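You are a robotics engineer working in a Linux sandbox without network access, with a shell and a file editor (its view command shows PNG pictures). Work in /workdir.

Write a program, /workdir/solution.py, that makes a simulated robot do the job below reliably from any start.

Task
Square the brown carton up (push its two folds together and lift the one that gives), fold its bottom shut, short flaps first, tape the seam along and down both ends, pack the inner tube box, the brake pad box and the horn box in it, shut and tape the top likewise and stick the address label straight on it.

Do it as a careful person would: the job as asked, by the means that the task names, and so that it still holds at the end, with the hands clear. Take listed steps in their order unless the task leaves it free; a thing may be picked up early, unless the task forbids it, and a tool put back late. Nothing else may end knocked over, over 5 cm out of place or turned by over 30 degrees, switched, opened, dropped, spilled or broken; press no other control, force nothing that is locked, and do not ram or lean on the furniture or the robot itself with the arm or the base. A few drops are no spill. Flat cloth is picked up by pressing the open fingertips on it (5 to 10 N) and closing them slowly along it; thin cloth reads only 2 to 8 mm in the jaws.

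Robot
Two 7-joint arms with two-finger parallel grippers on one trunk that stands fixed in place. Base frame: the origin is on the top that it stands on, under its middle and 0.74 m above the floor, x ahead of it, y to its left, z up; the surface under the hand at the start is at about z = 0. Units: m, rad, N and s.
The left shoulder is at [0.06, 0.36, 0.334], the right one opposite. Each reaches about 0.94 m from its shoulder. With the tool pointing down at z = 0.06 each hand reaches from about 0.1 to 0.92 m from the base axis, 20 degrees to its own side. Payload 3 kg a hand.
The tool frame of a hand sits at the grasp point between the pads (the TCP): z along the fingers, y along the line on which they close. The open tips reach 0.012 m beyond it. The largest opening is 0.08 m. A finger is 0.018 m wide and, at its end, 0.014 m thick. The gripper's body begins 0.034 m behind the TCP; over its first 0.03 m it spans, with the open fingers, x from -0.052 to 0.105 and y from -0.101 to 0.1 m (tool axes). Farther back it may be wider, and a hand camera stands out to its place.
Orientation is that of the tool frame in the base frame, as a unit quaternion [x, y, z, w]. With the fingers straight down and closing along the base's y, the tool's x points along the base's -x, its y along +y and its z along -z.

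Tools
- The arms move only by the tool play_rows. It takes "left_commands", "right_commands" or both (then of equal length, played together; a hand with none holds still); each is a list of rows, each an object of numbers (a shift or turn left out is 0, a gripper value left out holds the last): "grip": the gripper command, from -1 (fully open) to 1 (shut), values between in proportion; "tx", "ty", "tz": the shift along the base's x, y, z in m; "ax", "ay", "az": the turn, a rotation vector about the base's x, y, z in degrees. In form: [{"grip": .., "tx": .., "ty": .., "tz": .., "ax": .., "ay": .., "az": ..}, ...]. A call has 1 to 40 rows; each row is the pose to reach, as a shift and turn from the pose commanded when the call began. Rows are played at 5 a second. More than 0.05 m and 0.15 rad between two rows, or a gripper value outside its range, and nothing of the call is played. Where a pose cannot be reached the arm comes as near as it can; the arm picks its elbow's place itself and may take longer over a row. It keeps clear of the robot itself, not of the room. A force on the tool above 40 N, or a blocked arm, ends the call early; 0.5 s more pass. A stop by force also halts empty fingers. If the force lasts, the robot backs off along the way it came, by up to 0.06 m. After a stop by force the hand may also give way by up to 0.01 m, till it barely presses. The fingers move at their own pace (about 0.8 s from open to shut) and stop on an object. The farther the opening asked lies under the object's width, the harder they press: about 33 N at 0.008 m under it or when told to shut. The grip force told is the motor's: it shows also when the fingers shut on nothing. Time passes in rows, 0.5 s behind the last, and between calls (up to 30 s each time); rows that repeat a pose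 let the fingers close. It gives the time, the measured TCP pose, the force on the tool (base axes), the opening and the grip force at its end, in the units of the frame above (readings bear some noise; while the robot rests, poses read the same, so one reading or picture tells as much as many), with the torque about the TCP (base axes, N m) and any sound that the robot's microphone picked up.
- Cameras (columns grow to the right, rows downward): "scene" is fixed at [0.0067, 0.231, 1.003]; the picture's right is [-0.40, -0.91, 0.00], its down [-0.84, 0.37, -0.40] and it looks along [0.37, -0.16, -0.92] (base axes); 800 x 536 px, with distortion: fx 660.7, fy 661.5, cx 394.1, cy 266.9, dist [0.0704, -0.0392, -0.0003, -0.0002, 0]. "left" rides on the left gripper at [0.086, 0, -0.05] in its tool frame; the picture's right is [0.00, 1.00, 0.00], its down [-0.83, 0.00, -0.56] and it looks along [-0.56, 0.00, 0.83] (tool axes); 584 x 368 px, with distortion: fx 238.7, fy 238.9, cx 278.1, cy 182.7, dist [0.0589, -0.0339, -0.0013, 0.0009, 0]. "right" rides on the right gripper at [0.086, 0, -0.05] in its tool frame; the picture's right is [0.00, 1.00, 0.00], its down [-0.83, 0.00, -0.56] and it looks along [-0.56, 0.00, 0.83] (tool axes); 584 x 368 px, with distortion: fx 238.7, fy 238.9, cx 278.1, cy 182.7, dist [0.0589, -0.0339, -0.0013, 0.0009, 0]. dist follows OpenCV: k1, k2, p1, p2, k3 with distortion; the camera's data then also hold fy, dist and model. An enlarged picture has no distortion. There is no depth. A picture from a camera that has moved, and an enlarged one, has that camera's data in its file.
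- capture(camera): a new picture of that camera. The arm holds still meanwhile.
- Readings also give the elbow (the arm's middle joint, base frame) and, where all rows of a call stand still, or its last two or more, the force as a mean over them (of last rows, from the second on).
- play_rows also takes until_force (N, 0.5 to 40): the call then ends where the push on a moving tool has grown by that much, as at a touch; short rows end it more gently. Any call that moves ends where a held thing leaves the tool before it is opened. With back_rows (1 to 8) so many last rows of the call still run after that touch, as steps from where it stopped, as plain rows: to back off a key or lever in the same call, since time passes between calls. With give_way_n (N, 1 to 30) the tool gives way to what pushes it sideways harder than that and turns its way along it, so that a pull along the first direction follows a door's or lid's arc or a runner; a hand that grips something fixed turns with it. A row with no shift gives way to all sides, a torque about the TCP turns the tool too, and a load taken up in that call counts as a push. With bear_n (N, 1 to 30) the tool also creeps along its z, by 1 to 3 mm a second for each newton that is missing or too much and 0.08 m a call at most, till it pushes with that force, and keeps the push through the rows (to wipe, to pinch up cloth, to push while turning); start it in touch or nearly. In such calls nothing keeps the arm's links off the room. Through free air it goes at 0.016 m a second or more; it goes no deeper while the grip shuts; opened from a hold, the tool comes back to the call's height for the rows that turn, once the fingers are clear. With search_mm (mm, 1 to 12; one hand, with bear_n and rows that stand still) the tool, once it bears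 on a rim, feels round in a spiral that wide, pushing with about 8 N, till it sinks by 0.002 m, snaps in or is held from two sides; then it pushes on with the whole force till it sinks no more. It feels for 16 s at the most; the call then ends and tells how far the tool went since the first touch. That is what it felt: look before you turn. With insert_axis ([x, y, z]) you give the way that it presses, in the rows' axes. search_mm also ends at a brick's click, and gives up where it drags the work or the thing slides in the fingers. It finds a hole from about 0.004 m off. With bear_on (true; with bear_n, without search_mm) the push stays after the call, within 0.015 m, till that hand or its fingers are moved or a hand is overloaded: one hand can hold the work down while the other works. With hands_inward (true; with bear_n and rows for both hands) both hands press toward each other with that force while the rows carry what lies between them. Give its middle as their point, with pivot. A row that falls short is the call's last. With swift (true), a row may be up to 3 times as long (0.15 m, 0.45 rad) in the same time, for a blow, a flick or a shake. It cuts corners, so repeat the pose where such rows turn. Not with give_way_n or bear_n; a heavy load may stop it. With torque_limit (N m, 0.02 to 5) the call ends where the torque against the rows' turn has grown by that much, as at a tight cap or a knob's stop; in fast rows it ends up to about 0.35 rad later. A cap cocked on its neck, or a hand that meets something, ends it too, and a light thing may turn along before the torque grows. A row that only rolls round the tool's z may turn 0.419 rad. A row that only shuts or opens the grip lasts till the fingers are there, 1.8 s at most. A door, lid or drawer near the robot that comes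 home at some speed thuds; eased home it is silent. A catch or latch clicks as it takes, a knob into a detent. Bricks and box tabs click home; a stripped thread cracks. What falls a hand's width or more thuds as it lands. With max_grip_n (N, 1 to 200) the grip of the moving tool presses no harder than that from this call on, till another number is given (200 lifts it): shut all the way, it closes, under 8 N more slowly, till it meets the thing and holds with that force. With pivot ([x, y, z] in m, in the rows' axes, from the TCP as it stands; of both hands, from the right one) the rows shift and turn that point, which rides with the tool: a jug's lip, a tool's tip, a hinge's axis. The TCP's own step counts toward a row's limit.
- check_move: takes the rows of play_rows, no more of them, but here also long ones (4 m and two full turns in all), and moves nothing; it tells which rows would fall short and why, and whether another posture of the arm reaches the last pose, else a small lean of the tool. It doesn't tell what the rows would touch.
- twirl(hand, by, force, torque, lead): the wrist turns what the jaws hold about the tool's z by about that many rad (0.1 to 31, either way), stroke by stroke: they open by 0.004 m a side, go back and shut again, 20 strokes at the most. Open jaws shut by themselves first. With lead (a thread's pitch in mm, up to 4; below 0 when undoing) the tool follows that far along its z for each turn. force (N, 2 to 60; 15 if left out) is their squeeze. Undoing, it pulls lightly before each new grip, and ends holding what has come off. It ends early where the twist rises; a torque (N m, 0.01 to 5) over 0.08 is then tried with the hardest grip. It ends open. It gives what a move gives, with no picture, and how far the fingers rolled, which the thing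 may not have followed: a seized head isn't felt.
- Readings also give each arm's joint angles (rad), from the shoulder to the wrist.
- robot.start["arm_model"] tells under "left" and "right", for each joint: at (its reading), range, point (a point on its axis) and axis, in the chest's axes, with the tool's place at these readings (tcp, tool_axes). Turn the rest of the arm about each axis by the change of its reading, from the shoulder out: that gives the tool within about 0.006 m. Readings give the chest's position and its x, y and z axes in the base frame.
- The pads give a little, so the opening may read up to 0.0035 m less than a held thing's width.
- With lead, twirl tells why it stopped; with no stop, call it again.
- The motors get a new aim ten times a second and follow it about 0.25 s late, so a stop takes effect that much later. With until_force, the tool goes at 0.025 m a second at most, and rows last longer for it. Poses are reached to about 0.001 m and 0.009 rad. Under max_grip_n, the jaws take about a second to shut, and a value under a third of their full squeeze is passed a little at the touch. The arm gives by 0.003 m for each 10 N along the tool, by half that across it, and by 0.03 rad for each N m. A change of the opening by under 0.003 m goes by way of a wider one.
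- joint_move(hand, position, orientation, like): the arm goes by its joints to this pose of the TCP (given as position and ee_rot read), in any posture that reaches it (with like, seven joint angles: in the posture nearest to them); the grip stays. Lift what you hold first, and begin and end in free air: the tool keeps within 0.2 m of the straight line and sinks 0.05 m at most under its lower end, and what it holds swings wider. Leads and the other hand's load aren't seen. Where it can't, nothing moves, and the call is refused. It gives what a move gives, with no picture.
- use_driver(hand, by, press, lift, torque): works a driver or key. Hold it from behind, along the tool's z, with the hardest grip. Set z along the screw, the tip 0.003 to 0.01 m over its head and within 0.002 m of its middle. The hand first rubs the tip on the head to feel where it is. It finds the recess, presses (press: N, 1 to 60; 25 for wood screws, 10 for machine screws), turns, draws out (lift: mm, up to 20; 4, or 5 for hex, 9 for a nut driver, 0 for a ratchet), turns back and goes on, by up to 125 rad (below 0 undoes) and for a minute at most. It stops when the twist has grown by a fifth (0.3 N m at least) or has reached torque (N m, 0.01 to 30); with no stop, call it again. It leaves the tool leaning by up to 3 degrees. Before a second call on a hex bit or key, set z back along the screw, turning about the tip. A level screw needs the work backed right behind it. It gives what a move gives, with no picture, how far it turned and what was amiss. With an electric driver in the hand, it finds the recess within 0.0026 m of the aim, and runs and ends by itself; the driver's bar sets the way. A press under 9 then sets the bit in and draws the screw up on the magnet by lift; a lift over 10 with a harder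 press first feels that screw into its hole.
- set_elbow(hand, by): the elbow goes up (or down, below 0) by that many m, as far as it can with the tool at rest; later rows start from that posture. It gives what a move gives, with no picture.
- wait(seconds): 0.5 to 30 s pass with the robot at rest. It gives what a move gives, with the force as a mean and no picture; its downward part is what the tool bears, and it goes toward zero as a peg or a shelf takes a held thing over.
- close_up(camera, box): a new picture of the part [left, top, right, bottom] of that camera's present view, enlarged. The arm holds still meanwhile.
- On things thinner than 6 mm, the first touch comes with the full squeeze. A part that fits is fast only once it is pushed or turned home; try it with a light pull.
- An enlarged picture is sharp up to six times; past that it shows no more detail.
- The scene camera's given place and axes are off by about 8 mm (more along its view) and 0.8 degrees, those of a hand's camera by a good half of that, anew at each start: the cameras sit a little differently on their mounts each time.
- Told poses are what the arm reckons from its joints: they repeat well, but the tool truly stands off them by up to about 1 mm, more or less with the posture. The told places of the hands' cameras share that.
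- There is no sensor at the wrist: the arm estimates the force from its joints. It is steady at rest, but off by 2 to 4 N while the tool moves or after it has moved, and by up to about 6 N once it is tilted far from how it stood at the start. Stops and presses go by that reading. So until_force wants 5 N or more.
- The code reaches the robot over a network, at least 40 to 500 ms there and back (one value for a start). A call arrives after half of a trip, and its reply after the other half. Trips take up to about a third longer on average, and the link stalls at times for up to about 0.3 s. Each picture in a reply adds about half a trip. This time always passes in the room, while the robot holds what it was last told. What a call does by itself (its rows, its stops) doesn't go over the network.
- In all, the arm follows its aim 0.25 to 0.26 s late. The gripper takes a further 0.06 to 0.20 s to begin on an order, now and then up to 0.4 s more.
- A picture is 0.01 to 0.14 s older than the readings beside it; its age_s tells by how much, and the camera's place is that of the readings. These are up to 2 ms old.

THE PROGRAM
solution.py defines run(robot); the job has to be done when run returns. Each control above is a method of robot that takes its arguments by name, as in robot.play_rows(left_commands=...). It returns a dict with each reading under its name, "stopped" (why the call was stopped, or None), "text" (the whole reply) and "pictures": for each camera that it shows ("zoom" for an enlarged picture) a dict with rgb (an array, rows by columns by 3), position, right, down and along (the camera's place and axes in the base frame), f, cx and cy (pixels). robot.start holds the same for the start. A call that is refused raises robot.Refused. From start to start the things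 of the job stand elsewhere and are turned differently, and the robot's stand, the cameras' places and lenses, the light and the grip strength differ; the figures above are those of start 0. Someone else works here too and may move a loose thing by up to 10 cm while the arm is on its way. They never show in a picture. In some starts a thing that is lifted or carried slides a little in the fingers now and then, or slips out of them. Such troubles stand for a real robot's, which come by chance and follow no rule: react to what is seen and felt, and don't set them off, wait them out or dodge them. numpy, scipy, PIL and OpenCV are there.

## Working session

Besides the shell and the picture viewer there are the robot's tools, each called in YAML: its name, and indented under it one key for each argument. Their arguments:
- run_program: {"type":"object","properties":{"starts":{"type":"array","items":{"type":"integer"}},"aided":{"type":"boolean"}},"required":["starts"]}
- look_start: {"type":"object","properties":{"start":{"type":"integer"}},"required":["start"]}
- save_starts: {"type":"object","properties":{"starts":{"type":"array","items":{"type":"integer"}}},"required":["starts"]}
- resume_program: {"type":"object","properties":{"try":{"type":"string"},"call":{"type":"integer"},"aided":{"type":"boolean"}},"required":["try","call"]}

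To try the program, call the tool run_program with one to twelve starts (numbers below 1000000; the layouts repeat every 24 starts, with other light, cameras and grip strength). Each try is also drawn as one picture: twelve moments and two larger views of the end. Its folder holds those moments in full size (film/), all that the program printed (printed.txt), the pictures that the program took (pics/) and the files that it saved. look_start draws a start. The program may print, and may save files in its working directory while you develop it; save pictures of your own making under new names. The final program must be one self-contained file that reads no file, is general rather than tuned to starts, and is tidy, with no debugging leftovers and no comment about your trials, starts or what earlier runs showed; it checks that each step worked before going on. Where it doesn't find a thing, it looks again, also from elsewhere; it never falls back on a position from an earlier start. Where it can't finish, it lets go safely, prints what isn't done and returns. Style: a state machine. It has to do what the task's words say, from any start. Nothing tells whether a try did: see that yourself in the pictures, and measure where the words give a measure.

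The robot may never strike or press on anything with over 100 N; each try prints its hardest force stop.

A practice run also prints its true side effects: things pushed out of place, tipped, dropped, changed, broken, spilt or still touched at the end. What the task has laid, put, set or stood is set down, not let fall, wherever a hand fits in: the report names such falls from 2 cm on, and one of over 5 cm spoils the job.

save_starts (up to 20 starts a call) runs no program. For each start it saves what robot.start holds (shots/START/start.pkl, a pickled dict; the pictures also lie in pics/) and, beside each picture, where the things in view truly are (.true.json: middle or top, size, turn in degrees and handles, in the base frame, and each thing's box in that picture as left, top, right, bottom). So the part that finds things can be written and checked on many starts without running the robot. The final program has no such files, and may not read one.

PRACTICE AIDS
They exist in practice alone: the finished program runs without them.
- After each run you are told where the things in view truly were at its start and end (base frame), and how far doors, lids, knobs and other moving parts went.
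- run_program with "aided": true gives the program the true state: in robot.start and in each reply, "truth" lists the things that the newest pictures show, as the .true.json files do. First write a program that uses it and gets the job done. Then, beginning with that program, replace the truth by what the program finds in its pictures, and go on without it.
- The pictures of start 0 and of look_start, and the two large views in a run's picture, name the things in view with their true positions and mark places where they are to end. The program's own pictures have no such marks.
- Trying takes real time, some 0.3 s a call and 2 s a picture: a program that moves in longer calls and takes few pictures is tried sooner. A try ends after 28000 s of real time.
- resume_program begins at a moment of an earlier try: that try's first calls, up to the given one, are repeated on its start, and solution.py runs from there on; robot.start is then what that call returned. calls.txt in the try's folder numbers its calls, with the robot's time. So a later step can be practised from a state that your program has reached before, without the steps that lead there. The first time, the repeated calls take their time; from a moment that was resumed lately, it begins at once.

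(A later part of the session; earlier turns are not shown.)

```bash
cd /workdir; cat src/job.py
```

```text
SPOT = vec(0.274, 0, 0)
WORK_ZONE = np.stack(np.meshgrid(np.arange(0.15, 0.43, 0.02), np.arange(-0.225, 0.22, 0.02), 0.02), -1).reshape(-1, 3)
NOTHING = np.zeros((0, 3))
# The angles that the flaps are bent to, and those at which they come to rest.
SPREAD = {"long": (106, -53), "short": (120, -62)}
OVERFOLD = ((132, 68), (122, 59))
# The seconds for which a fold is held, so that its crease sets.
CREASING = 5
# The state to go back to when one has failed, if not the same.
RETRY = {"square": "make_room", "tape": "fold_long", "check_tape": "fold_long"}
MOST_STEPS = 70


def room_to(blocks, points):
    return min(block.distance(points).min() for block in blocks)


def hand_points(plan):
    finger = np.concatenate([FINGER_SKIN, FINGER_SKIN @ MIRROR, HAND_SKIN])
    return np.concatenate([pose.p + finger @ pose.R.T for path in plan.values() for pose in path])


class Handler(Looker):
    """The ways of handling things that several steps share."""

    def __init__(self, robot):
        super().__init__(robot)
        self.held, self.holding = {}, {}
        self.gun_home = self.handle_seen = None

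    def begin(self, name, options, need=0.0, **limits):
        """Go to the start of the best plan for work on a thing, and make sure that the thing is still there."""
        plan = self.approach(options, need, **limits)
        self.confirm(name, list(plan))
        return plan

    def begin_on_carton(self, options, whole=False, **limits):
        instead = {"carton": self.carton.body() if whole else None}
        return self.begin("carton", options, -0.005, touching=("carton",), instead=instead, **limits)

    def follow(self, plan, *legs):
        """Play a plan in legs: the waypoint that each ends before, the length of its steps, the seconds to stay."""
        first = 1
        for last, step, *stay in legs:
            paths = {h: path[first:last] for h, path in plan.items() if path[first:last]}
            self.go(**paths, step=step, spin=min(0.13, 7 * step), hold=1)
            if stay:
                self.wait(*stay)
            first = last

    def expect(self, carton, *others):
        """Look whether the carton is now as expected, or like one of the others."""
        self.note("carton", carton)
        return self.find("carton", others=others)

    def centre(self, spot=SPOT, within=0.012):
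        """Shift the carton to the spot if it is not there."""
        carton = self.carton
        turned = carton.yaw + math.pi / 2
        if abs(carton.p[0] - spot[0]) > within or abs(carton.p[1] - spot[1]) > 0.025 or abs(turned) > 0.07:
            goal = carton.resting(spot, turn(Z, -turned) @ carton.R)
            self.follow(self.begin_on_carton(shift_plans(carton, goal)), (2, 0.02), (3, 0.006), (-1, 0.008), (None, 0.03))
            self.expect(goal)

    def grasp(self, hand, name, load, widths):
        self.grip(hand, SHUT)
        if not widths[0] < self.width(hand) < widths[1]:
            self.grip(hand, OPEN)
            raise Trouble("the fingers missed the " + name)
        thing, pose = self.things[name], self.aim[hand]
        self.held[hand], self.load[hand] = name, load
        self.holding[hand] = Pose((pose.p - thing.p) @ thing.R, thing.R.T @ pose.R)
        self.forget(name)

    def holds(self, hand):
        if self.width(hand) < 0.008:
            raise Trouble("the %s has slipped out" % self.held[hand])

    def release(self, hand, grip):
        self.holds(hand)
        self.grip(hand, grip)
        self.load[hand] = []
        del self.held[hand]

    def pick_box(self, name, grasps, hands=HANDS):
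        """Pick a box up; gives the hand."""
        thing = self.things[name]
        (hand, path), = self.begin(name, pick_plans(thing, grasps, hands), touching=(name,), tries=250, enough=0.015).items()
        self.go(**{hand: path[1:]}, step=0.015, hold=1)
        self.grasp(hand, name, BOX_LOAD, (0.04, 0.076))
        self.go(**{hand: [pose.moved(0) for pose in path[1::-1]]}, step=0.02)
        self.holds(hand)
        return hand

    def packable(self, name, thing, margin):
        """Whether a box that stands like this can be picked up when its turn comes, with the open carton at the spot."""
        instead = dict.fromkeys(list(PACKING)[:list(PACKING).index(name) + 1])
        if self.carton.end == 0:
            flaps = {kind: rest for kind, (_, rest) in SPREAD.items()}
            instead["carton"] = Carton(SPOT + 0.015 * Y, UPRIGHT).folded(**flaps).block()
        plans = pick_plans(thing, [(0, PACKING[name][3], 0)])
        return self.choose(plans, instead=instead, enough=margin + 0.001)[0] > margin

    def free_places(self, name, keep_clear):
        """Places on the bare table for a box, the nearest first."""
        model, was = BOXES[name], self.things[name]
        grid = np.stack(np.meshgrid(np.arange(0.12, 0.67, 0.025), np.arange(-0.7, 0.72, 0.025), model.p[2]), -1).reshape(-1, 3)
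        for hand in HANDS:
            grid = grid[np.linalg.norm((grid - SHOULDER[hand])[:, :2], axis=1) > 0.25]
        for block in self.gun_home.blocks("gun").values():
            grid = grid[np.min([block.distance(grid + d * Y) for d in (0, 0.06, 0.12, 0.18)], 0) > 0.09]
        others = [block for key, block in self.blocks.items() if key not in ("leaflet", "carton")]
        for p in sorted(grid[self.blocks["leaflet"].distance(grid) > 0.13], key=lambda p: np.linalg.norm(p - was.p)):
            for yaw in (0, 90, 45, 135):
                place = model.placed(p, turn(Z, rad(yaw)))
                points = place.points()
                if place.block().distance(keep_clear).min() > 0.02 and room_to(others, points) > 0.045 and self.on_table(points):
                    yield place

    def set_box_down(self, hand, keep_clear):
        """Set the held box on a free place from which it can be packed; failing that, within the other hand's reach."""
        name, hold = self.held[hand], self.holding[hand]
        for clear, suits in ((keep_clear, lambda place: self.packable(name, place, 0.018)),
                             (self.carton.points(), lambda place: self.ease(place, (other(hand),), 12) > 0.014)):
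            for place in self.free_places(name, clear):
                poses = [hold.on(place.p + 0.001 * Z, turn(Z, end) @ place.R) for end in (0, math.pi)]
                room, plan, tracks = self.choose([{hand: lifted(hand, pose)[::-1] + [pose]} for pose in poses], enough=0.016)
                if room > 0.015 and suits(place):
                    self.enter(plan, tracks)
                    self.move(**{hand: plan[hand][1:]}, step=0.012, hold=1)
                    self.release(hand, OPEN)
                    self.note(name, place)
                    return self.go(**{hand: plan[hand][1::-1]}, step=0.02)
        raise Trouble("there is no free place for the " + name)

    def ease(self, box, hands, tries=60):
        """The room that these hands have to pick a box up."""
        own = {name: None for name in BOXES if self.things[name] is box}
        return self.choose(pick_plans(box, any_grasps(box), hands), instead=own, enough=0.015, tries=tries)[0]

    def move_box(self, names, keep_clear):
        """Move the one of these boxes that is the easiest to get at."""
        name = max(names, key=lambda name: self.ease(self.things[name], HANDS))
        box = self.find(name, ("left",))
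        hands = HANDS[:1] if self.ease(box, HANDS[:1], 24) > 0.014 else HANDS
        self.set_box_down(self.pick_box(name, any_grasps(box), hands), keep_clear)

    def gun_in_reach(self, gun, margin, idle=HOLDING):
        """Whether the right hand can pick the gun up from there while the left one holds the carton."""
        instead = {**gun.blocks("gun"), "carton": None}
        return self.choose([{"right": gun_path(gun)}], gun.solids, instead, margin + 0.001, idle=idle)[0] > margin

    def fetch_gun(self, hand):
        gun = self.things["gun"]
        path = self.begin("gun", [{hand: gun_path(gun)}], -0.005, touching=gun.solids)[hand]
        self.go(**{hand: path[1]}, step=0.02, hold=1)
        self.grasp(hand, "gun", GUN_LOAD, (0.012, 0.028))
        self.handle_seen = self.handle_width(hand, GRIP)
        self.go(**{hand: path[2]}, step=0.01)
        self.go(**{hand: path[3]}, step=0.02)
        self.holds(hand)

    def gun_places(self, keep_clear):
        """Free places for the gun that leave these points clear, those nearest to its first place first."""
        shifts = itertools.product(np.arange(-0.024, 0.13, 0.012), np.arange(0.024, -0.25, -0.012))
        taken = np.concatenate([thing.points() for name, thing in self.things.items() if name != "gun"] + [keep_clear])
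        for shift in sorted(shifts, key=np.linalg.norm):
            place = self.gun_home.varied((*shift, 0))
            if room_to(place.blocks("gun").values(), taken) > 0.012 and self.on_table(place.points()):
                yield place

    def at_home(self, gun, reach):
        middles = [thing.at(-0.14, 0.05, 0) for thing in (gun, self.gun_home)]
        return np.linalg.norm(middles[0] - middles[1]) < reach and abs(gun.yaw - self.gun_home.yaw) < 0.4

    def home_places(self):
        return list(itertools.takewhile(lambda place: self.at_home(place, 0.035), self.gun_places(NOTHING)))

    def lay_gun(self, hand, keep_clear=None):
        """Lay the gun down in its own place; failing that, or with points to keep clear, where it is easy to pick up."""
        easy = (place for place in self.gun_places(NOTHING if keep_clear is None else keep_clear)
                if self.gun_in_reach(place, 0.014, HOLDING if hand == "right" else PARKED))
        for group in (self.home_places() if keep_clear is None else [], easy, easy, easy):
            places = list(itertools.islice(group, 25))
            plans = gun_down_plans(hand, places)
            room, plan, tracks = self.choose(plans, enough=0.012, tries=25)
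            if room > 0.004:
                self.enter(plan, tracks)
                self.follow(plan, (2, 0.02))
                self.move(**{hand: plan[hand][2]}, step=0.006, hold=1)
                self.release(hand, OPEN)
                self.note("gun", places[plans.index(plan)])
                return self.go(**{hand: plan[hand][3]})
        raise Trouble("there is no free place for the gun")

    def park_gun(self, keep_clear):
        """Where the gun lies too near the right arm's base, the left hand first brings it within reach."""
        hand = "right" if self.gun_in_reach(self.find("gun", ("right",)), 0.004, PARKED) else "left"
        self.fetch_gun(hand)
        self.lay_gun(hand, keep_clear if hand == "right" else NOTHING)

    def pull_in(self, plans_for, **limits):
        """Shift the carton toward the robot if the leaflet leaves no room for the plans that come next."""
        cartons = [self.carton] + [self.carton.resting(x * X, self.carton.R) for x in (0.262, 0.25) if x < self.carton.p[0]]
        rooms = [self.choose(plans_for(carton), instead={"carton": None}, enough=0.01, **limits)[0] for carton in cartons]
        if np.argmax(rooms):
            self.centre(cartons[np.argmax(rooms)].p, 0.004)

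    def hold_carton(self):
        """The left hand holds the carton down behind the gun."""
        u, plans = self.carton.along, []
        for tilt, camera in itertools.product((0, 15), (u, -u)):
            press = touch(self.carton.top(-0.06), Z, lean(-u, tilt, camera), OPEN)
            plans.append({"left": [raised(press, height) for height in (0.07, 0.01, -0.004)]})
        self.follow(self.approach(plans, -0.005, instead={"carton": self.carton.body()}), (2, 0.02), (3, 0.007))

    def lift(self, hand, height=0.09):
        self.busy.discard(hand)
        return self.move(**{hand: self.aim[hand].moved(height * Z)}, step=0.02)


class Job(Handler):
    """The state machine: each state does one step, checks it and gives the name of the next."""

    def __init__(self, robot):
        super().__init__(robot)
        self.to_pack = list(PACKING)
        self.stuck = None

    def survey(self):
        self.blocks = {"leaflet": solid((0.53, -0.4, 0), (0.75, 0.3, 0.27)), "things": solid((0, -0.6, 0), (0.65, 0.8, 0.1))}
        self.go(**{h: self.aim[h].moved(max(0.01, 0.38 - self.aim[h].p[2]) * Z, OPEN) for h in HANDS})
        self.survey_table()
        self.gun_home = self.things["gun"]
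        return "make_room"

    def squaring_places(self):
        """Places for the flat carton, the cheapest first, each with a plan, the points to be clear and what is on them."""
        carton, movable = self.carton, {"gun": 0.5, **dict.fromkeys(BOXES, 0.12)}
        places = [carton.resting((x, y, 0), LYING) for x in (0.33, 0.315, 0.345, 0.3)
                  for y in np.arange(-0.18, 0.17, 0.015)]
        places += [carton] * bool(0.3 < carton.p[0] < 0.37 and abs(carton.yaw + math.pi / 2) < 0.12)
        crowding = {name for name in movable if room_to(self.things[name].blocks(name).values(), WORK_ZONE) < 0.004}
        crowding |= {name for name in BOXES if not self.packable(name, self.things[name], 0.006)}
        crowding |= set() if self.gun_in_reach(self.things["gun"], 0.009) else {"gun"}
        found = []
        for place in places:
            dragged = [stage.points() for stage in carton.between(place, 3)[1:] if place is not carton]
            for cost, shift, plan in square_plans(place):
                points = np.concatenate([hand_points({h: path[2:-2:2] for h, path in plan.items()}),
                                         overfolded(place, shift).points()] + dragged)
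                blocking = crowding | {name for name, thing in self.things.items()
                                       if name != "carton" and room_to(thing.blocks(name).values(), points) < 0.007}
                if all(name in movable for name in blocking):
                    cost += sum(movable[name] for name in blocking) + 0.5 * abs(place.p[1] + 0.08 - shift)
                    cost += (place is not carton) * (0.1 + 0.5 * np.linalg.norm(place.p - carton.p))
                    found.append((cost + abs(place.p[0] - 0.335), place, plan, points, sorted(blocking)))
        return [entry[1:] for entry in sorted(found, key=lambda entry: entry[0])]

    def make_room(self):
        """Move what is in the way, and bring the flat carton to where both folds can be reached."""
        if self.carton.corner > 10:
            return "square"
        for place, plan, points, blocking in self.squaring_places():
            gone = {key: None for name in blocking + ["carton"] for key in self.things[name].blocks(name)}
            keep_clear = np.concatenate([points, WORK_ZONE])
            if self.choose([plan], instead=gone)[0] > 0.008 and ("gun" not in blocking or any(self.gun_places(keep_clear))):
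                break
        else:
            raise Trouble("there is no room to square the carton up")
        boxes = [name for name in blocking if name in BOXES]
        if boxes:
            self.move_box(boxes, keep_clear)
        elif blocking:
            self.park_gun(keep_clear)
        elif place is not self.carton:
            plan = self.begin_on_carton(drag_plans(self.carton, place), tries=200)
            self.follow(plan, (2, 0.025), (3, 0.004), (5, 0.008), (6, 0.025))
            if np.linalg.norm(self.expect(place, self.carton).p - place.p) > 0.015:
                raise Trouble("the flat carton did not follow the fingers")
            return "square"
        return "make_room" if blocking else "square"

    def square(self):
        carton = self.carton
        others = [block for name, block in self.blocks.items() if name != "carton"]
        options = sorted(square_plans(carton), key=lambda o: o[0] + 0.5 * abs(carton.p[1] + 0.08 - o[1]))
        options = [option for option in options if room_to(others, overfolded(carton, option[1]).points()) > 0.002]
        plan = self.begin_on_carton([plan for _, _, plan in options], enough=0.015)
        shift = next(shift for _, shift, option in options if option is plan)
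        self.follow(plan, (2, 0.03), (3, 0.01), (4, 0.003))
        if min(self.force("left") @ -carton.along, self.force("right") @ carton.along) < 3 and carton.corner < 10:
            raise Trouble("the fingers missed the folds")
        lifted = len(plan["left"])
        self.follow({h: path[3:] for h, path in plan.items()}, (lifted - 4, 0.006), (lifted - 3, 0.03),
                    (lifted + 1, 0.006, CREASING), (None, 0.015))
        middle = carton.p + (shift - 0.08 * math.cos(rad(carton.corner))) * carton.along
        others = [Carton(middle + 0.08 * math.cos(rad(a)) * carton.along, carton.R, a) for a in (FLAT, 20, 45, 65)]
        if self.expect(Carton(middle, carton.R, 86), *others).corner < 78:
            raise Trouble("the carton did not stay square")
        return "invert"

    def quarter_turn(self, R, places, leans):
        start = self.carton
        options = [(goal, plan) for goal in (start.resting(x * X, R) for x in places)
                   for plan in turn_plans(start, goal, leans)]
        plan = self.begin_on_carton([plan for _, plan in options], tries=20, enough=0.02)
        self.follow(plan, (2, 0.02), (3, 0.006), (4, 0.01), (-6, 0.02), (-2, 0.007), (-1, 0.008), (None, 0.03))
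        self.turned(next(goal for goal, option in options if option is plan), start)

    def turned(self, goal, start):
        if abs(self.expect(goal, start).R[2] @ goal.R[2]) < 0.9:
            raise Trouble("the carton did not turn over")

    def invert(self):
        if not self.carton.standing:
            self.quarter_turn(INVERTED, SPOT[:1], (0, 10, 20, -10))
        return "spread_long"

    def spread(self, kind):
        till, rest = SPREAD[kind]
        plan = self.begin_on_carton(spread_plans(self.carton, kind, till), whole=True)
        self.follow(plan, (2, 0.02), (9, 0.005, CREASING), (None, 0.015))
        if self.expect(self.carton.folded(**{kind: rest}), self.carton).pair(kind).max() > rest + 15:
            raise Trouble("the %s flaps did not stay open" % kind)

    def spread_long(self):
        self.centre()
        self.spread("long")
        return "spread_short" if self.carton.end and self.to_pack else "fold_short"

    def spread_short(self):
        self.centre()
        self.spread("short")
        return "pack"

    def fold_short(self):
        till, rest = OVERFOLD[self.carton.end]
        plan = self.begin_on_carton(short_plans(self.carton, till), whole=True)
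        self.follow(plan, (2, 0.02), (-2, 0.005, CREASING), (None, 0.02))
        if self.expect(self.carton.folded(short=rest), self.carton).pair("short").min() < 40:
            raise Trouble("the short flaps did not stay in")
        return "fold_long"

    def fold_long(self):
        self.centre()
        self.pull_in(lambda carton: [{"right": sum(tape_legs(carton).values(), [])}])
        carton = self.carton
        limits = dict(touching=("carton",), instead={"carton": carton.body()})
        gun_ways = [self.choose([{"right": path}], GUN.solids, limits["instead"], shared=7, idle=HOLDING)[2]
                    for path in (gun_path(self.things["gun"]), sum(tape_legs(carton).values(), []))]
        if not all(gun_ways):
            raise Trouble("the gun is out of reach")
        later = {"left": swept("right", np.concatenate([way["right"][:10] for way in gun_ways]), GUN_LOAD)}
        near = self.choose(near_plans(carton), later=later, **limits)[2]
        plan = self.begin_on_carton(far_plans(carton), whole=True, later={"right": near and swept("left", near["left"])})
        self.follow(plan, (2, 0.01), (11, 0.004), (None, 0.025))
        self.busy = {"right"}
        plan = self.approach(near_plans(carton), -0.005, later=later, **limits)
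        self.follow(plan, (2, 0.02), (-3, 0.004), (-1, 0.01), (None, 0.003))
        self.note("carton", carton.folded(short=90, long=90))
        self.busy = {"left"}
        self.go(right=self.aim["right"].moved(0.08 * Z + 0.04 * X), step=0.02)
        if self.find("carton", ("right",), [carton.folded(short=90)]).pair("long").min() < 75:
            raise Trouble("the long flaps did not close")
        return "tape"

    def tape(self):
        self.find("gun", ("right",))
        self.fetch_gun("right")
        legs = tape_legs(self.carton)
        self.approach([{"right": sum(legs.values(), [])}], -0.015, shared=7, instead={"carton": self.carton.body()})
        droop = 0.8 * (1 - self.handle_seen / max(self.handle_width("right", GRIP), 0.001))
        if abs(droop) > 0.25:
            raise Trouble("the gun has turned in the fingers")
        grip = Pose(GRIP.p, turn(Y, -droop) @ GRIP.R)
        legs = tape_legs(self.carton, grip)
        self.go(right=legs["come"], step=0.02, hold=3)
        free, self.heard = self.force("right"), ""
        for deeper in (0, 0.002, 0.004, 0.006):
            if "rip" not in self.heard:
                self.go(right=legs["stick"][0].moved(deeper * self.carton.along), step=0.005, hold=3)
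        self.go(right=legs["climb"], step=0.008, hold=3)
        if "rip" not in self.heard:
            raise Trouble("the tape did not take hold")
        grip.p[0] -= np.clip((self.force("right")[2] - free[2] - 8) / 2000, -0.004, 0.006)
        legs = tape_legs(self.carton, grip)
        self.busy = {"right"}
        self.lift("left")
        self.park("left")
        self.go(right=legs["cross"], step=0.01, spin=0.05, hold=2)
        self.hold_carton()
        self.go(right=legs["descend"], step=0.006, spin=0.05, hold=1)
        self.go(right=legs["cut"], step=0.008, spin=0.04, hold=1)
        if "snap" not in self.heard:
            raise Trouble("the tape was not cut")
        self.go(right=legs["leave"], left=self.aim["left"].moved(0.08 * Z), step=0.02)
        self.busy = set()
        self.lay_gun("right", None if self.carton.end else WORK_ZONE)
        return "check_tape"

    def check_tape(self):
        if self.find("carton").pair("long").min() < 75:
            raise Trouble("the flaps have come open")
        self.note("carton", self.carton.folded(short=90, long=90))
        if not all(self.taped(hand) for hand in HANDS):
            raise Trouble("the tape does not cover the seam and both ends")
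        return "label" if self.carton.end else "lay_down"

    def lay_down(self):
        if self.carton.standing and not self.carton.end:
            self.centre()
            self.quarter_turn(ON_BACK, (0.29, 0.31), (70, 80, 60))
        return "stand_up"

    def stand_up(self):
        if self.carton.standing:
            return "spread_long" if self.carton.end else "lay_down"
        self.pull_in(lambda carton: tip_plans(carton, carton.resting(SPOT, UPRIGHT)))
        start, goal = self.carton, self.carton.resting(SPOT, UPRIGHT)
        self.follow(self.begin_on_carton(tip_plans(start, goal)), (3, 0.015), (-2, 0.01), (None, 0.025))
        self.turned(goal, start)
        return "spread_long"

    def pack(self):
        name = self.to_pack[0]
        if not self.packable(name, self.find(name, ("left",)), 0.003):
            self.move_box([name], WORK_ZONE)
            return "pack"
        hand = self.pick_box(name, [(0, PACKING[name][3], 0)])
        plan = self.begin("carton", pack_plans(self.carton, name, hand), -0.005, instead={"carton": None})
        self.follow(plan, (2, 0.025), (3, 0.01))
        self.release(hand, gap(self.width(hand) + 0.01))
        self.go(**{hand: plan[hand][1]}, step=0.01)
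        self.go(**{hand: plan[hand][0]})
        self.find("carton")
        if not self.in_carton(name):
            raise Trouble("the %s is not in the carton" % name)
        self.to_pack.pop(0)
        return "pack" if self.to_pack else "fold_short"

    def label(self):
        label = self.find("label", ("left",))
        plan = self.begin("label", scoop_plans(label), -0.005, touching=("feeder",), enough=0.015, tries=16)
        hand, = plan
        self.follow(plan, (2, 0.02), (8, 0.004), (9, 0.005), (None, 0.02))
        self.load[hand] = [(0, 0, z, 0.04) for z in (0.03, 0.08)]
        carton = self.carton
        plan = self.approach(lay_plans(carton, hand), -0.005, touching=("carton",), instead={"carton": carton.body()}, tries=20)
        self.follow(plan, (5, 0.005), (6, 0.02), (10, 0.005), (None, 0.02))
        self.load[hand] = []
        across = (plan[hand][0].p - carton.p) @ carton.across
        self.stuck = self.find_stuck(LABEL.placed(carton.top(0, across, 0.001), turn(Z, carton.yaw + math.pi / 2)))
        return "press_label"

    def press_label(self):
        label = self.stuck
        plan = self.approach(press_plans(label), -0.005, touching=("carton",))
        self.follow(plan, (2, 0.02), (-1, 0.006), (None, 0.03))
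        skew = math.degrees(self.find_stuck(label).yaw - self.find("carton").yaw) - 90
        if abs(skew) > 8:
            print("The label is %.0f degrees off straight." % abs(skew))
        return "put_back"

    def put_back(self):
        """Bring the gun back to its own place, from which the carton may have to give way."""
        if self.at_home(self.find("gun", ("right",)), 0.043):
            return "finish"
        self.centre(vec(0.29, max(self.gun_home.at(-0.187, 0.0335, 0)[1] + 0.27, self.carton.p[1]), 0))
        self.forget("gun")
        hand = max(HANDS[::-1], key=lambda h: min(self.choose(gun_down_plans(h, places), enough=0.008, tries=25)[0]
                                                  for places in (self.home_places(), [self.things["gun"]])))
        self.note("gun", self.things["gun"])
        self.fetch_gun(hand)
        self.lay_gun(hand)
        if not self.at_home(self.find("gun", ("right",)), 0.043):
            raise Trouble("the gun is not back in its place")
        return "finish"

    def finish(self):
        for hand in HANDS:
            self.park(hand)
        return "done"

    def recover(self):
        """Get the hands clear, put down what they hold, and look at the carton anew."""
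        for hand in HANDS:
            if hand in self.held and self.width(hand) < 0.008:
                name = self.held.pop(hand)
                self.note(name, self.things[name])
            if hand not in self.held:
                self.load[hand] = []
                self.grip(hand, gap(self.width(hand) + 0.02))
        self.busy = set()
        self.move(**{h: self.aim[h].moved(0.09 * Z * (self.aim[h].p[2] < 0.4)) for h in HANDS}, step=0.02)
        for hand, name in list(self.held.items()):
            if name == "gun":
                self.lay_gun(hand, WORK_ZONE)
            else:
                self.set_box_down(hand, WORK_ZONE)
        if self.things:
            self.find("carton", others=self.carton.mishaps())

    def step(self, state):
        return getattr(self, state)()

    def run(self, state="survey"):
        failures, shaken = collections.Counter(), False
        for _ in range(MOST_STEPS):
            try:
                if shaken:
                    self.recover()
                state, shaken = self.step(state), False
            except (Trouble, self.robot.Refused) as trouble:
                print("%s: %s" % (state, trouble))
                failures[state] += 1
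                if failures[state] > 3:
                    break
                state, shaken = RETRY.get(state, state), True
            if state == "done":
                return
        with contextlib.suppress(Trouble, self.robot.Refused):
            self.recover()
        print("Not done: the step %s and those after it." % state)


def run(robot):
    Job(robot).run()
```

```bash
cd /workdir; cat src/core.py src/plans.py
```

```text
import collections
import contextlib
import copy
import itertools
import math

import cv2
import numpy as np
from scipy.ndimage import map_coordinates
from scipy.spatial.transform import Rotation as Rot

X, Y, Z = np.eye(3)
HANDS = ("left", "right")
OPEN, SHUT = -1.0, 1.0
rad = math.radians


def vec(*a):
    return np.array(a, float)


def unit(v):
    v = np.asarray(v, float)
    return v / np.linalg.norm(v)


def turn(axis, angle):
    return Rot.from_rotvec(unit(axis) * angle).as_matrix()


def rotvec(R):
    return Rot.from_matrix(R).as_rotvec()


def tool(z, x):
    """Tool axes with the fingers along z and the camera's side toward x."""
    z = unit(z)
    x = unit(np.asarray(x, float) - z * np.dot(x, z))
    return np.column_stack([x, np.cross(z, x), z])


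def lean(side, tilt, x):
    """Axes of a tool that points down and leans by tilt degrees toward side."""
    return tool(-Z * math.cos(rad(tilt)) - side * math.sin(rad(tilt)), x)


def heading(degrees):
    return vec(math.cos(rad(degrees)), math.sin(rad(degrees)), 0)


def gap(width):
    """The gripper command for this opening."""
    return float(np.clip(1 - width / 0.04, -1, 1))


class Pose:
    def __init__(self, p, R, grip=None):
        self.p, self.R, self.grip = np.array(p, float), np.array(R, float), grip

    def moved(self, d, grip=None):
        return Pose(self.p + d, self.R, grip)

    def on(self, p, R):
        """This pose, given in the frame (p, R), in the base frame."""
        return Pose(p + R @ self.p, R @ self.R, self.grip)

    def toward(self, other, t):
        R = Rot.from_rotvec(rotvec(other.R @ self.R.T) * t).as_matrix() @ self.R
        return Pose(self.p + (other.p - self.p) * t, R, other.grip)


CAM_AT = vec(0.086, 0, -0.05)
CAM_AXES = Rot.from_matrix(np.array([[0, 1, 0], [-0.827, 0, -0.5622], [-0.5622, 0, 0.827]]).T).as_matrix()


def view_pose(target, side, tilt, distance, high=0):
    """The tool pose from which the hand's camera sees target, high degrees above the picture's middle.

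    The camera stands off the vertical through target by tilt degrees toward side.
    """
    along, right = lean(side, tilt + high, side)[:, 2], np.cross(side, Z)
    R = np.column_stack([right, np.cross(along, right), along]) @ CAM_AXES.T
    return Pose(target - distance * lean(side, tilt, side)[:, 2] - R @ CAM_AT, R)


class Arms:
    """Both arms, commanded by poses in the base frame."""

    def __init__(self, robot):
        self.robot = robot
        self.reply = robot.start
        self.heard = ""
        self.aim = {h: self.pose(h) for h in HANDS}

    def pose(self, hand):
        return Pose(self.reply[hand + "_position"], Rot.from_quat(self.reply[hand + "_ee_rot"]).as_matrix())

    def force(self, hand):
        return np.array(self.reply[hand + "_wrist_force"])

    def width(self, hand):
        return self.reply[hand + "_width"]

    def joints(self, hand):
        return np.array(self.reply[hand + "_joint angles"])

    def sync(self, *hands):
        for h in hands or HANDS:
            self.aim[h] = self.pose(h)

    def rows(self, hand, poses):
        start, out = self.aim[hand], []
        for q in poses:
            row = dict(zip(("tx", "ty", "tz"), map(float, q.p - start.p)))
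            row.update(zip(("ax", "ay", "az"), map(float, np.degrees(rotvec(q.R @ start.R.T)))))
            if q.grip is not None:
                row["grip"] = float(q.grip)
            out.append(row)
        return out

    def play(self, paths, **options):
        """Play one pose a row; gives why it stopped, or None."""
        count = len(next(iter(paths.values())))
        for i in range(0, count, 40):
            args = {h + "_commands": self.rows(h, p[i:i + 40]) for h, p in paths.items()}
            self.reply = self.robot.play_rows(**args, **options)
            self.heard += str(self.reply.get("heard", ""))
            if self.reply["stopped"]:
                self.sync()
                return self.reply["stopped"]
            short = [key for key in self.reply if "out of reach" in key]
            if short:
                self.sync(*paths)
                return short[0]
            for h, p in paths.items():
                self.aim[h] = p[i:i + 40][-1]
        return None

    def move(self, step=0.04, spin=0.13, hold=0, left=None, right=None, **options):
        """Go through waypoints on straight lines, both hands in step."""
        ways = {h: w if isinstance(w, list) else [w] for h, w in (("left", left), ("right", right)) if w is not None}
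        paths = dense({h: [self.aim[h]] + w for h, w in ways.items()}, step, spin)
        paths = {h: p[1:] + p[-1:] * hold for h, p in paths.items()}
        return self.play(paths, **options)

    def grip(self, hand, value, **options):
        return self.play({hand: [self.aim[hand].moved(0, value)]}, **options)

    def wait(self, seconds):
        self.reply = self.robot.wait(seconds=seconds)

    def swing(self, hand, pose, like=None):
        args = dict(hand=hand, position=pose.p.tolist(), orientation=Rot.from_matrix(pose.R).as_quat().tolist())
        if like is not None:
            args["like"] = [float(a) for a in like]
        self.reply = self.robot.joint_move(**args)
        self.aim[hand] = self.pose(hand) if self.reply["stopped"] else Pose(pose.p, pose.R)
        return self.reply["stopped"]


def leaning(tip, out, tilt, camera=1):
    """Shut fingers that lean toward out, their inner edge at tip; the camera is on the outer side or (-1) the inner."""
    R = lean(out, tilt, camera * out)
    return Pose(tip - R @ vec(-0.009 * camera, 0, 0.012), R, SHUT)


def touch(point, normal, R, grip=SHUT):
    """Fingers with axes R that touch a face, the middle of their tips over point."""
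    return Pose(point + normal * (np.abs(normal @ R) @ (0.009, 0.014, 0)) - 0.012 * R[:, 2], R, grip)


def raised(pose, height):
    return pose.moved(height * Z, pose.grip)


def drag_plans(start, goal):
    """Open fingertips press on the flat carton and shift it."""
    stages, plans = start.between(goal, 3), []
    for along, across, tilt, way in itertools.product((0, 0.07, -0.07), (0, 0.07), (0, 20), range(0, 360, 45)):
        press = touch(vec(along, across, 0.004 - start.p[2]), Z, lean(heading(way), tilt, -heading(way)), OPEN)
        poses = [press.on(stage.p, stage.R) for stage in stages]
        plans += [{hand: [raised(poses[0], 0.07), raised(poses[0], 0.015)] + poses + [raised(poses[-1], 0.07)]}
                  for hand in HANDS]
    return plans


def square_plan(carton, shift, across):
    """The fingers push the folds together and the right one lifts its fold, on to where the carton will stay square."""
    along = carton.along
    fold = carton.p * (1, 1, 0) - (0.115 + 0.08 * math.cos(rad(carton.corner))) * along + across * carton.across

    def stage(corner, press, over=0.0):
        c, s = math.cos(rad(corner)), math.sin(rad(corner))
        foot = fold + shift * (1 - max(c, 0)) * along
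        height = np.interp(corner, (40, 50, 60, 70), (0.0035, 0.004, 0.008, 0.016))
        wall = max(0, height - 0.006) * c / s - CARD * s * (corner > 45)
        return (leaning(foot + (press + wall) * along + height * Z, -along, np.interp(corner, (40, 75), (8, 32))),
                leaning(foot + (0.23 + 0.16 * c - press) * along + (0.003 + over + 0.16 * s) * Z, along, 8, -1))

    start = max(FLAT, carton.corner)
    rising = [stage(start, -0.01)] + [stage(a, np.interp(a, (12, 35), (0.007, 0.002)))
                                      for a in (start, 6, 12, 20, 30, 40, 50, 60, 70, 80, 90, 96) if a >= start]
    left, right = map(list, zip(*rising))
    left += [left[-1].moved(-0.01 * along), left[-1].moved(0.14 * (Z - along))]
    right += [stage(100, 0, -0.001)[1]] * 2 + [stage(a, 0, (a - 110) * 1e-4)[1] for a in (110, 120, 128, 133.5)]
    right += [stage(a, -0.003, 0.008)[1] for a in (125, 110, 95, 80)]
    return {"left": [raised(left[0], 0.1), raised(left[0], 0.02)] + left,
            "right": [raised(right[0], 0.1), raised(right[0], 0.02)] + right + [right[-1].moved(0.04 * (along + Z))]}


def square_plans(carton):
    """Each with its cost and with how far the carton goes to the right meanwhile."""
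    return [(cost, shift, square_plan(carton, shift, x - carton.p[0])) for shift in (0, 0.06, 0.12)
            for x, cost in ((0.365, 0), (0.35, 0.03), (0.336, 0.12)) if abs(x - carton.p[0]) < 0.038]


def overfolded(carton, shift):
    return Carton(carton.p + (shift - 0.08 * math.cos(rad(carton.corner)) - 0.056) * carton.along, carton.R, 134)


def clamp_plan(stages, turned, point, up, tilt):
    """Both hands clamp the end walls and take the carton through stages, themselves turning as the stages in turned."""
    start, goal, plan = stages[0], stages[-1], {}
    point = point + X * point[2] / math.tan(rad(start.corner))
    for hand, out in zip(HANDS, (-X, X)):
        R = tool(-out * math.sin(rad(tilt)) - up * math.cos(rad(tilt)), out)
        poses = [Pose(stage.at(*point + (HALF[0] - 0.003) * out) - like.R @ R @ vec(-0.009, 0, 0.012), like.R @ R, SHUT)
                 for stage, like in zip(stages, turned)]
        first, last = poses[0].moved(start.R @ out * 0.02, SHUT), poses[-1].moved(goal.R @ out * 0.015, SHUT)
        plan[hand] = [raised(first, 0.06), first] + poses + [last, raised(last, 0.06)]
    return plan


def shift_plans(start, goal):
    stages = start.between(goal, 3)
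    point = np.round(start.R[2] + start.R[0]) * (0, 0.022, 0.05)
    return [clamp_plan(stages, stages, point, start.R.T @ turn(-start.along, rad(away)) @ Z, tilt)
            for away in (10, 25, 0, 40) for tilt in (20, 14)]


def turn_plans(start, goal, leans):
    """A quarter turn: the hands turn only a part of the way, and the carton rolls through the rest between them."""
    back = -unit(goal.R @ start.R[2] * (1, 1, 0))
    landing = [goal.rolled(back, angle) for angle in (25, 17, 8, 0)]
    air = [start] + start.between(landing[0], 5, 0.015)
    return [clamp_plan(air + landing, air + landing[:1] * 4, np.round(start.R[2] + goal.R[2]) * (0, height, 0.05),
                       start.R.T @ turn(-start.along, rad(away)) @ Z, tilt)
            for away in leans for tilt in (20, 10) for height in (0.025, 0.015)]


def tip_plans(start, goal):
    """One hand takes the upper long flap of the lying carton between its fingers and tips the carton upright."""
    point = vec(0, HINGE["long"][1] + FLAP - 0.018, HINGE["long"][0])
    rolling = [start.rolled(-start.R[:, 1], angle) for angle in np.linspace(0, 45, 5)]
    plans = []
    for hand, camera in itertools.product(HANDS[::-1], (1, -1)):
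        R = tool(-Y, camera * X)
        first = Pose(start.at(*point), rolling[-1].R @ R, gap(0.06))
        near = first.moved(0.04 * start.R[:, 1], first.grip)
        poses = [raised(near, 0.05), near, first]
        poses += [Pose(stage.at(*point), first.R, gap(0.01 + 0.036 * math.sin(rad(45 - 11.25 * k))))
                  for k, stage in enumerate(rolling)]
        poses += [Pose(stage.at(*point), stage.R @ R, SHUT) for stage in rolling[-1].between(goal, 5, 0.001)]
        plans.append({hand: poses + [poses[-1].moved(0, gap(0.03)), poses[-1].moved(0.07 * Z, gap(0.03))]})
    return plans


def on_flap(hinge, out, angle, reach, R, face=1):
    """Fingers on a flap's outer face (or -1, its inner one), reach from the hinge, with the flap folded in by angle."""
    c, s = math.cos(rad(angle)), math.sin(rad(angle))
    normal, way = face * (out * c + Z * s), Z * c - out * s
    if normal @ R[:, 2] > 0:
        side = unit(normal - R[:, 2] * (normal @ R[:, 2]))
        return touch(hinge + FLAP * way + (FLAP - reach) * R[:, 2] + CARD / 2 * side, side, R)
    return touch(hinge + reach * way + CARD / 2 * normal, normal, R)


def spread_plans(carton, kind, till):
    """Both hands bend a pair of flaps outward."""
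    u, v = carton.along, carton.across
    if kind == "short":
        ways = [[(out, lean(unit(tilt * out + away * v), math.hypot(tilt, away), out), 0) for out in (-u, u)]
                for tilt, away in ((15, 0), (15, 10), (10, 20))]
    else:
        ways = [[(-v, lean(-v, tilt, -v), along * u), (v, lean(v, 25, v), along * u)][::order]
                for order, along, tilt in itertools.product((1, -1), (0, 0.025, -0.025), (12, 5))]
    first, plans = max(carton.pair(kind).max(), 0) + 10, []
    for way in ways:
        arcs = [[on_flap(carton.hinge(kind, out) + shift, out, a, 0.06, R, -1)
                 for a in (first, 0, -20, -40, -60, -80, -95, -till)] for out, R, shift in way]
        plans.append({hand: [raised(arc[0], 0.06)] + arc + [arc[-3], arc[-4], raised(arc[-5], 0.05)]
                      for hand, arc in zip(HANDS, arcs)})
    return plans


def short_plans(carton, till):
    """Both hands fold the short flaps in, and on past level so that they stay down."""
    first = min(carton.pair("short").min(), 0) - 6
    angles = [first] + [a for a in (-45, -30, -15, 0, 20, 40, 60, 75, 90, 105, 115) if a > first + 5] + [till]
    plans = []
    for ends in itertools.product(((15, 0), (0, 15), (10, 25)), ((15, 0), (15, 6), (10, 10))):
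        plan = {}
        for hand, out in zip(HANDS, (-carton.along, carton.along)):
            arc = []
            for a in angles:
                tilt, away = (np.interp(a, (-60, 0), pair) for pair in zip(*ends))
                R = tool(-Z - math.tan(rad(tilt)) * out - math.tan(rad(away)) * carton.across, out)
                arc.append(on_flap(carton.hinge("short", out), out, a, np.interp(a, (-20, 20, 90), (0.06, 0.054, 0.036)), R))
            entry = arc[0].moved(0.01 * out, SHUT)
            plan[hand] = [raised(entry, 0.07), entry] + arc + [arc[-4], raised(arc[-4], 0.13)]
        plans.append(plan)
    return plans


def long_arc(carton, out, along, back, tilts, camera):
    """The way of fingers that close a long flap, leaning more and more toward back."""
    hinge = carton.hinge("long", out) + along * carton.along
    first = np.clip(carton.angle(out) - 20, -85, -50)
    arc = [on_flap(hinge, out, a, np.interp(a, (0, 60), (0.066, 0.054)),
                   lean(back, np.interp(a, (-20, 70), tilts), camera * back))
           for a in (first, -45, -25, 0, 20, 40, 60, 75, 88)]
    arc[0] = arc[0].moved(0.014 * out + 0.01 * Z, SHUT)
    return [raised(arc[0], 0.06)] + arc


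def far_plans(carton):
    """The left hand holds both short flaps down while the right one closes the far long flap over them."""
    v = carton.across
    press = Pose(carton.top(0, -0.055, -0.005), lean(-v, 10, -v), OPEN)
    left = [raised(press, height) for height in (0.1, 0, 0, 0, 0, 0, 0, 0.01, 0.01, 0.02, 0.02, 0.11)]
    plans = []
    for tilt, aside, along in itertools.product((10, -4), (25, 50), (-0.06, -0.04)):
        far = long_arc(carton, v, along, turn(Z, rad(aside)) @ v, (tilt, 50), 1)
        plans.append({"left": left, "right": far[:1] + far[:-1] + [raised(far[-1], -0.012)] * 2})
    return plans


# The left arm's posture as it holds the long flaps shut.
HOLDING = vec(-0.77, -0.15, 2.05, 2.39, -0.59, 0.92, -0.92)


def near_plans(carton):
    """The left hand closes the near long flap and then holds both, a finger on each."""
    v = carton.across
    plans = []
    for aside, along, tilts in itertools.product((30, 50), (0.055, 0.075), ((-15, 35), (-15, 25), (-4, 25))):
        near = long_arc(carton, -v, along, turn(Z, rad(aside)) @ -v, tilts, -1)
        plans.append({"left": near + [near[-1].moved(d, OPEN) for d in (0, 0.033 * v, 0.033 * v - 0.0075 * Z)]})
    return plans


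# The hand on the gun's handle, in the gun's frame, and balls that cover the gun in the hand's.
GRIP = Pose((-0.187, 0.0335, 0.002), lean(X, 12, -X))
GUN_LOAD = [(*GRIP.R.T @ (vec(x, y, 0) - GRIP.p), radius) for x, y, radius in
            ((0, 0, 0.03), (-0.04, 0.025, 0.035), (-0.103, 0.06, 0.06), (-0.22, 0.0335, 0.022), (-0.25, 0.0335, 0.022),
             (-0.28, 0.0335, 0.022))]
# The roller's way, in legs: along the seam, over the carton's top, and the handle's angle to the way of travel.
TAPING = {"come": [(-0.161, 0.06, 95), (-0.151, -0.05, 95)],
          "stick": [(-0.125, -0.05, 95)],
          "climb": [(-0.125, 0, 95), (-0.129, 0.01, 95), (-0.119, 0.009, 92), (-0.08, 0.007, 92)],
          "cross": [(-0.04, 0.007, 88), (0, 0.007, 80), (0.04, 0.007, 68), (0.08, 0.007, 55), (0.105, 0.007, 44)],
          "descend": [(0.119, 0.008, 38), (0.13, 0.008, 34), (0.137, 0.002, 30), (0.137, -0.012, 28),
                      (0.127, -0.012, 28), (0.127, -0.055, 28)],
          "cut": [(0.127, -0.055, 48), (0.13, -0.055, 56)],
          "leave": [(0.16, -0.055, 56), (0.18, 0.03, 56)]}


def gun_pose(carton, grip, along, over, angle):
    handle = carton.along * math.cos(rad(angle)) + Z * math.sin(rad(angle))
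    R = np.column_stack([-handle, np.cross(handle, carton.across), carton.across])
    return grip.on(carton.top(along, 0, over), R)


def tape_legs(carton, grip=GRIP):
    return {leg: [gun_pose(carton, grip, *stage) for stage in stages] for leg, stages in TAPING.items()}


def gun_path(gun):
    """From over the gun, down onto its handle, and up with it."""
    grasp = GRIP.on(gun.p, gun.R)
    return [grasp.moved(-0.07 * grasp.R[:, 2], OPEN), grasp.moved(0, OPEN), grasp.moved(0.03 * Z),
            grasp.moved(0.1 * Z + 0.04 * X)]


def gun_down_plans(hand, places):
    return [{hand: [pose.moved(0) for pose in gun_path(place)[::-1]]} for place in places]


# How each box goes in: along and across the seam, its roll, the hand's pitch, and the height of its middle.
PACKING = {"inner tube box": (-0.06, 0.007, -25, 18, 0.047), "brake pad box": (0.005, 0.005, 2, 15, 0.032),
           "horn box": (0.058, -0.009, 17, 6, 0.045)}
BOX_LOAD = [(x, 0, 0.022, 0.036) for x in (-0.025, 0.025)]


def box_grasp(thing, yaw, pitch, roll=0):
    """The hand on a box, turned by yaw from its length, leaning by pitch with the camera up and by roll to the side."""
    x = turn(Z, rad(yaw)) @ thing.R[:, 0]
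    depth = 0.003 + 0.0005 * abs(roll)
    return Pose(thing.p + Z * (thing.p[2] - depth), turn(x, rad(roll)) @ lean(-x, pitch, x), OPEN)


def lifted(hand, grasp):
    """Up from a grasp, and a little away from the arm's base where that is near."""
    out = (grasp.p - SHOULDER[hand]) * (1, 1, 0)
    return [raised(grasp, 0.05), grasp.moved(0.1 * Z + unit(out) * np.clip(0.3 - np.linalg.norm(out), 0, 0.05), grasp.grip)]


def pick_plans(thing, grasps, hands=HANDS):
    """Plans to pick a box up, from both ends, for each grasp (yaw, pitch, roll)."""
    poses = [box_grasp(thing, yaw + end, pitch, roll) for yaw, pitch, roll in grasps for end in (0, 180)]
    return [{hand: lifted(hand, pose)[::-1] + [pose]} for pose in poses for hand in hands]


def any_grasps(thing):
    """The grasps by which a box can be carried, the squarest first."""
    grasps = list(itertools.product((0, 20, -20), (0, 20, -20, 40, -40), (0, 12, -12)))
    if thing.block().size[0] < 0.072:
        grasps += [(90, pitch, 0) for pitch in (0, 20, -20, 40, -40)]
    return sorted(grasps, key=lambda g: min(abs(g[0]), 30) + abs(g[1]) / 3 + 2 * abs(g[2]))


def pack_plans(carton, name, hand):
    along, across, roll, pitch, height = PACKING[name]
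    rolled = turn(-carton.across, rad(roll))
    plans = []
    for x in (carton.across, -carton.across):
        middle = carton.p * (1, 1, 0) + along * carton.along + across * x + height * Z
        pose = Pose(middle + rolled @ Z * (BOXES[name].p[2] - 0.003), rolled @ lean(-x, pitch, x))
        plans.append({hand: [raised(pose, 0.17), raised(pose, 0.05), pose]})
    return plans


def scoop_plans(label):
    """The lower finger lifts the label's free end into line with the fingers, and they close on it."""
    way, plans = label.R[:, 1], []
    end = label.at(0, -0.057, 0)
    for slope, camera in itertools.product(map(rad, (60, 55, 65, 70)), (1, -1)):
        down, over = way * math.cos(slope) - Z * math.sin(slope), way * math.sin(slope) + Z * math.cos(slope)
        R = tool(down, camera * np.cross(Z, way))
        stages = [(end - 0.012 * way - 0.004 * Z, 0.06), (end - 0.003 * way - 0.004 * Z, 0.06)]
        stages += [(end + 0.038 * (way * (1 - math.cos(a)) + Z * math.sin(a)), width)
                   for a, width in zip(np.linspace(0, slope, 5), (0.06, 0.06, 0.05, 0.02, 0))]
        poses = [Pose(point + 0.002 * down + width / 2 * over, R, gap(width)) for point, width in stages]
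        poses = [raised(poses[0], 0.05)] + poses + [raised(poses[-1], 0.03), raised(poses[-1], 0.11)]
        plans += [{hand: poses} for hand in HANDS]
    return plans


def lay_plans(carton, hand):
    """The hand lays the label down from its far end on, and lets go once the other one presses that end."""
    u, slope, plans = carton.along * np.sign(SHOULDER[hand][1]), rad(55), []
    down, over = u * math.cos(slope) - Z * math.sin(slope), u * math.sin(slope) + Z * math.cos(slope)
    for across, camera, tilt, side in itertools.product((0.04, -0.04), (1, -1), (20, 35), (1, -1)):
        end = carton.top(0, across) + 0.065 * u
        tips = [end - 0.1 * down + height * Z for height in (0.06, 0.02, 0)]
        tips += [end - (0.1 - bent + bent * math.sin(slope) / slope) * u + bent * (1 - math.cos(slope)) / slope * Z
                 for bent in (0.1, 0.045)]
        laying = [Pose(tip - 0.012 * down, tool(down, camera * carton.across)) for tip in tips]
        laying += [laying[-1]] * 2 + [laying[-1].moved(d, gap(0.02)) for d in (
            0.01 * over, 0.01 * over - 0.015 * u, 0.01 * over - 0.04 * u + 0.01 * Z, 0.06 * Z - 0.05 * u)]
        press = touch(end - 0.02 * u, Z, lean(u, tilt, side * u))
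        away = press.moved(0.09 * Z + 0.05 * u, SHUT)
        ways = {hand: laying, other(hand): [away] * 5 + [raised(press, 0.02)] + [raised(press, -0.003)] * 5 + [away]}
        plans.append({h: ways[h] for h in HANDS})
    return plans


def press_plans(label):
    """Two fingertips press the label down, from one end to the other."""
    plans = []
    for hand, tilt, camera in itertools.product(HANDS[::-1], (0, 15), (1, -1)):
        way = label.R[:, 1] * np.sign(label.R[1, 1] * SHOULDER[hand][1])
        presses = [touch(label.p + along * way, Z, lean(way, tilt, camera * way), gap(0.034))
                   for along in np.linspace(0.046, -0.046, 5) * -np.sign(way[1])]
        plans.append({hand: [raised(presses[0], 0.06)] + [raised(press, height) for press in presses
                                                          for height in (0.008, -0.003, -0.003, 0.008)]
                      + [raised(presses[-1], 0.06)]})
    return plans
```

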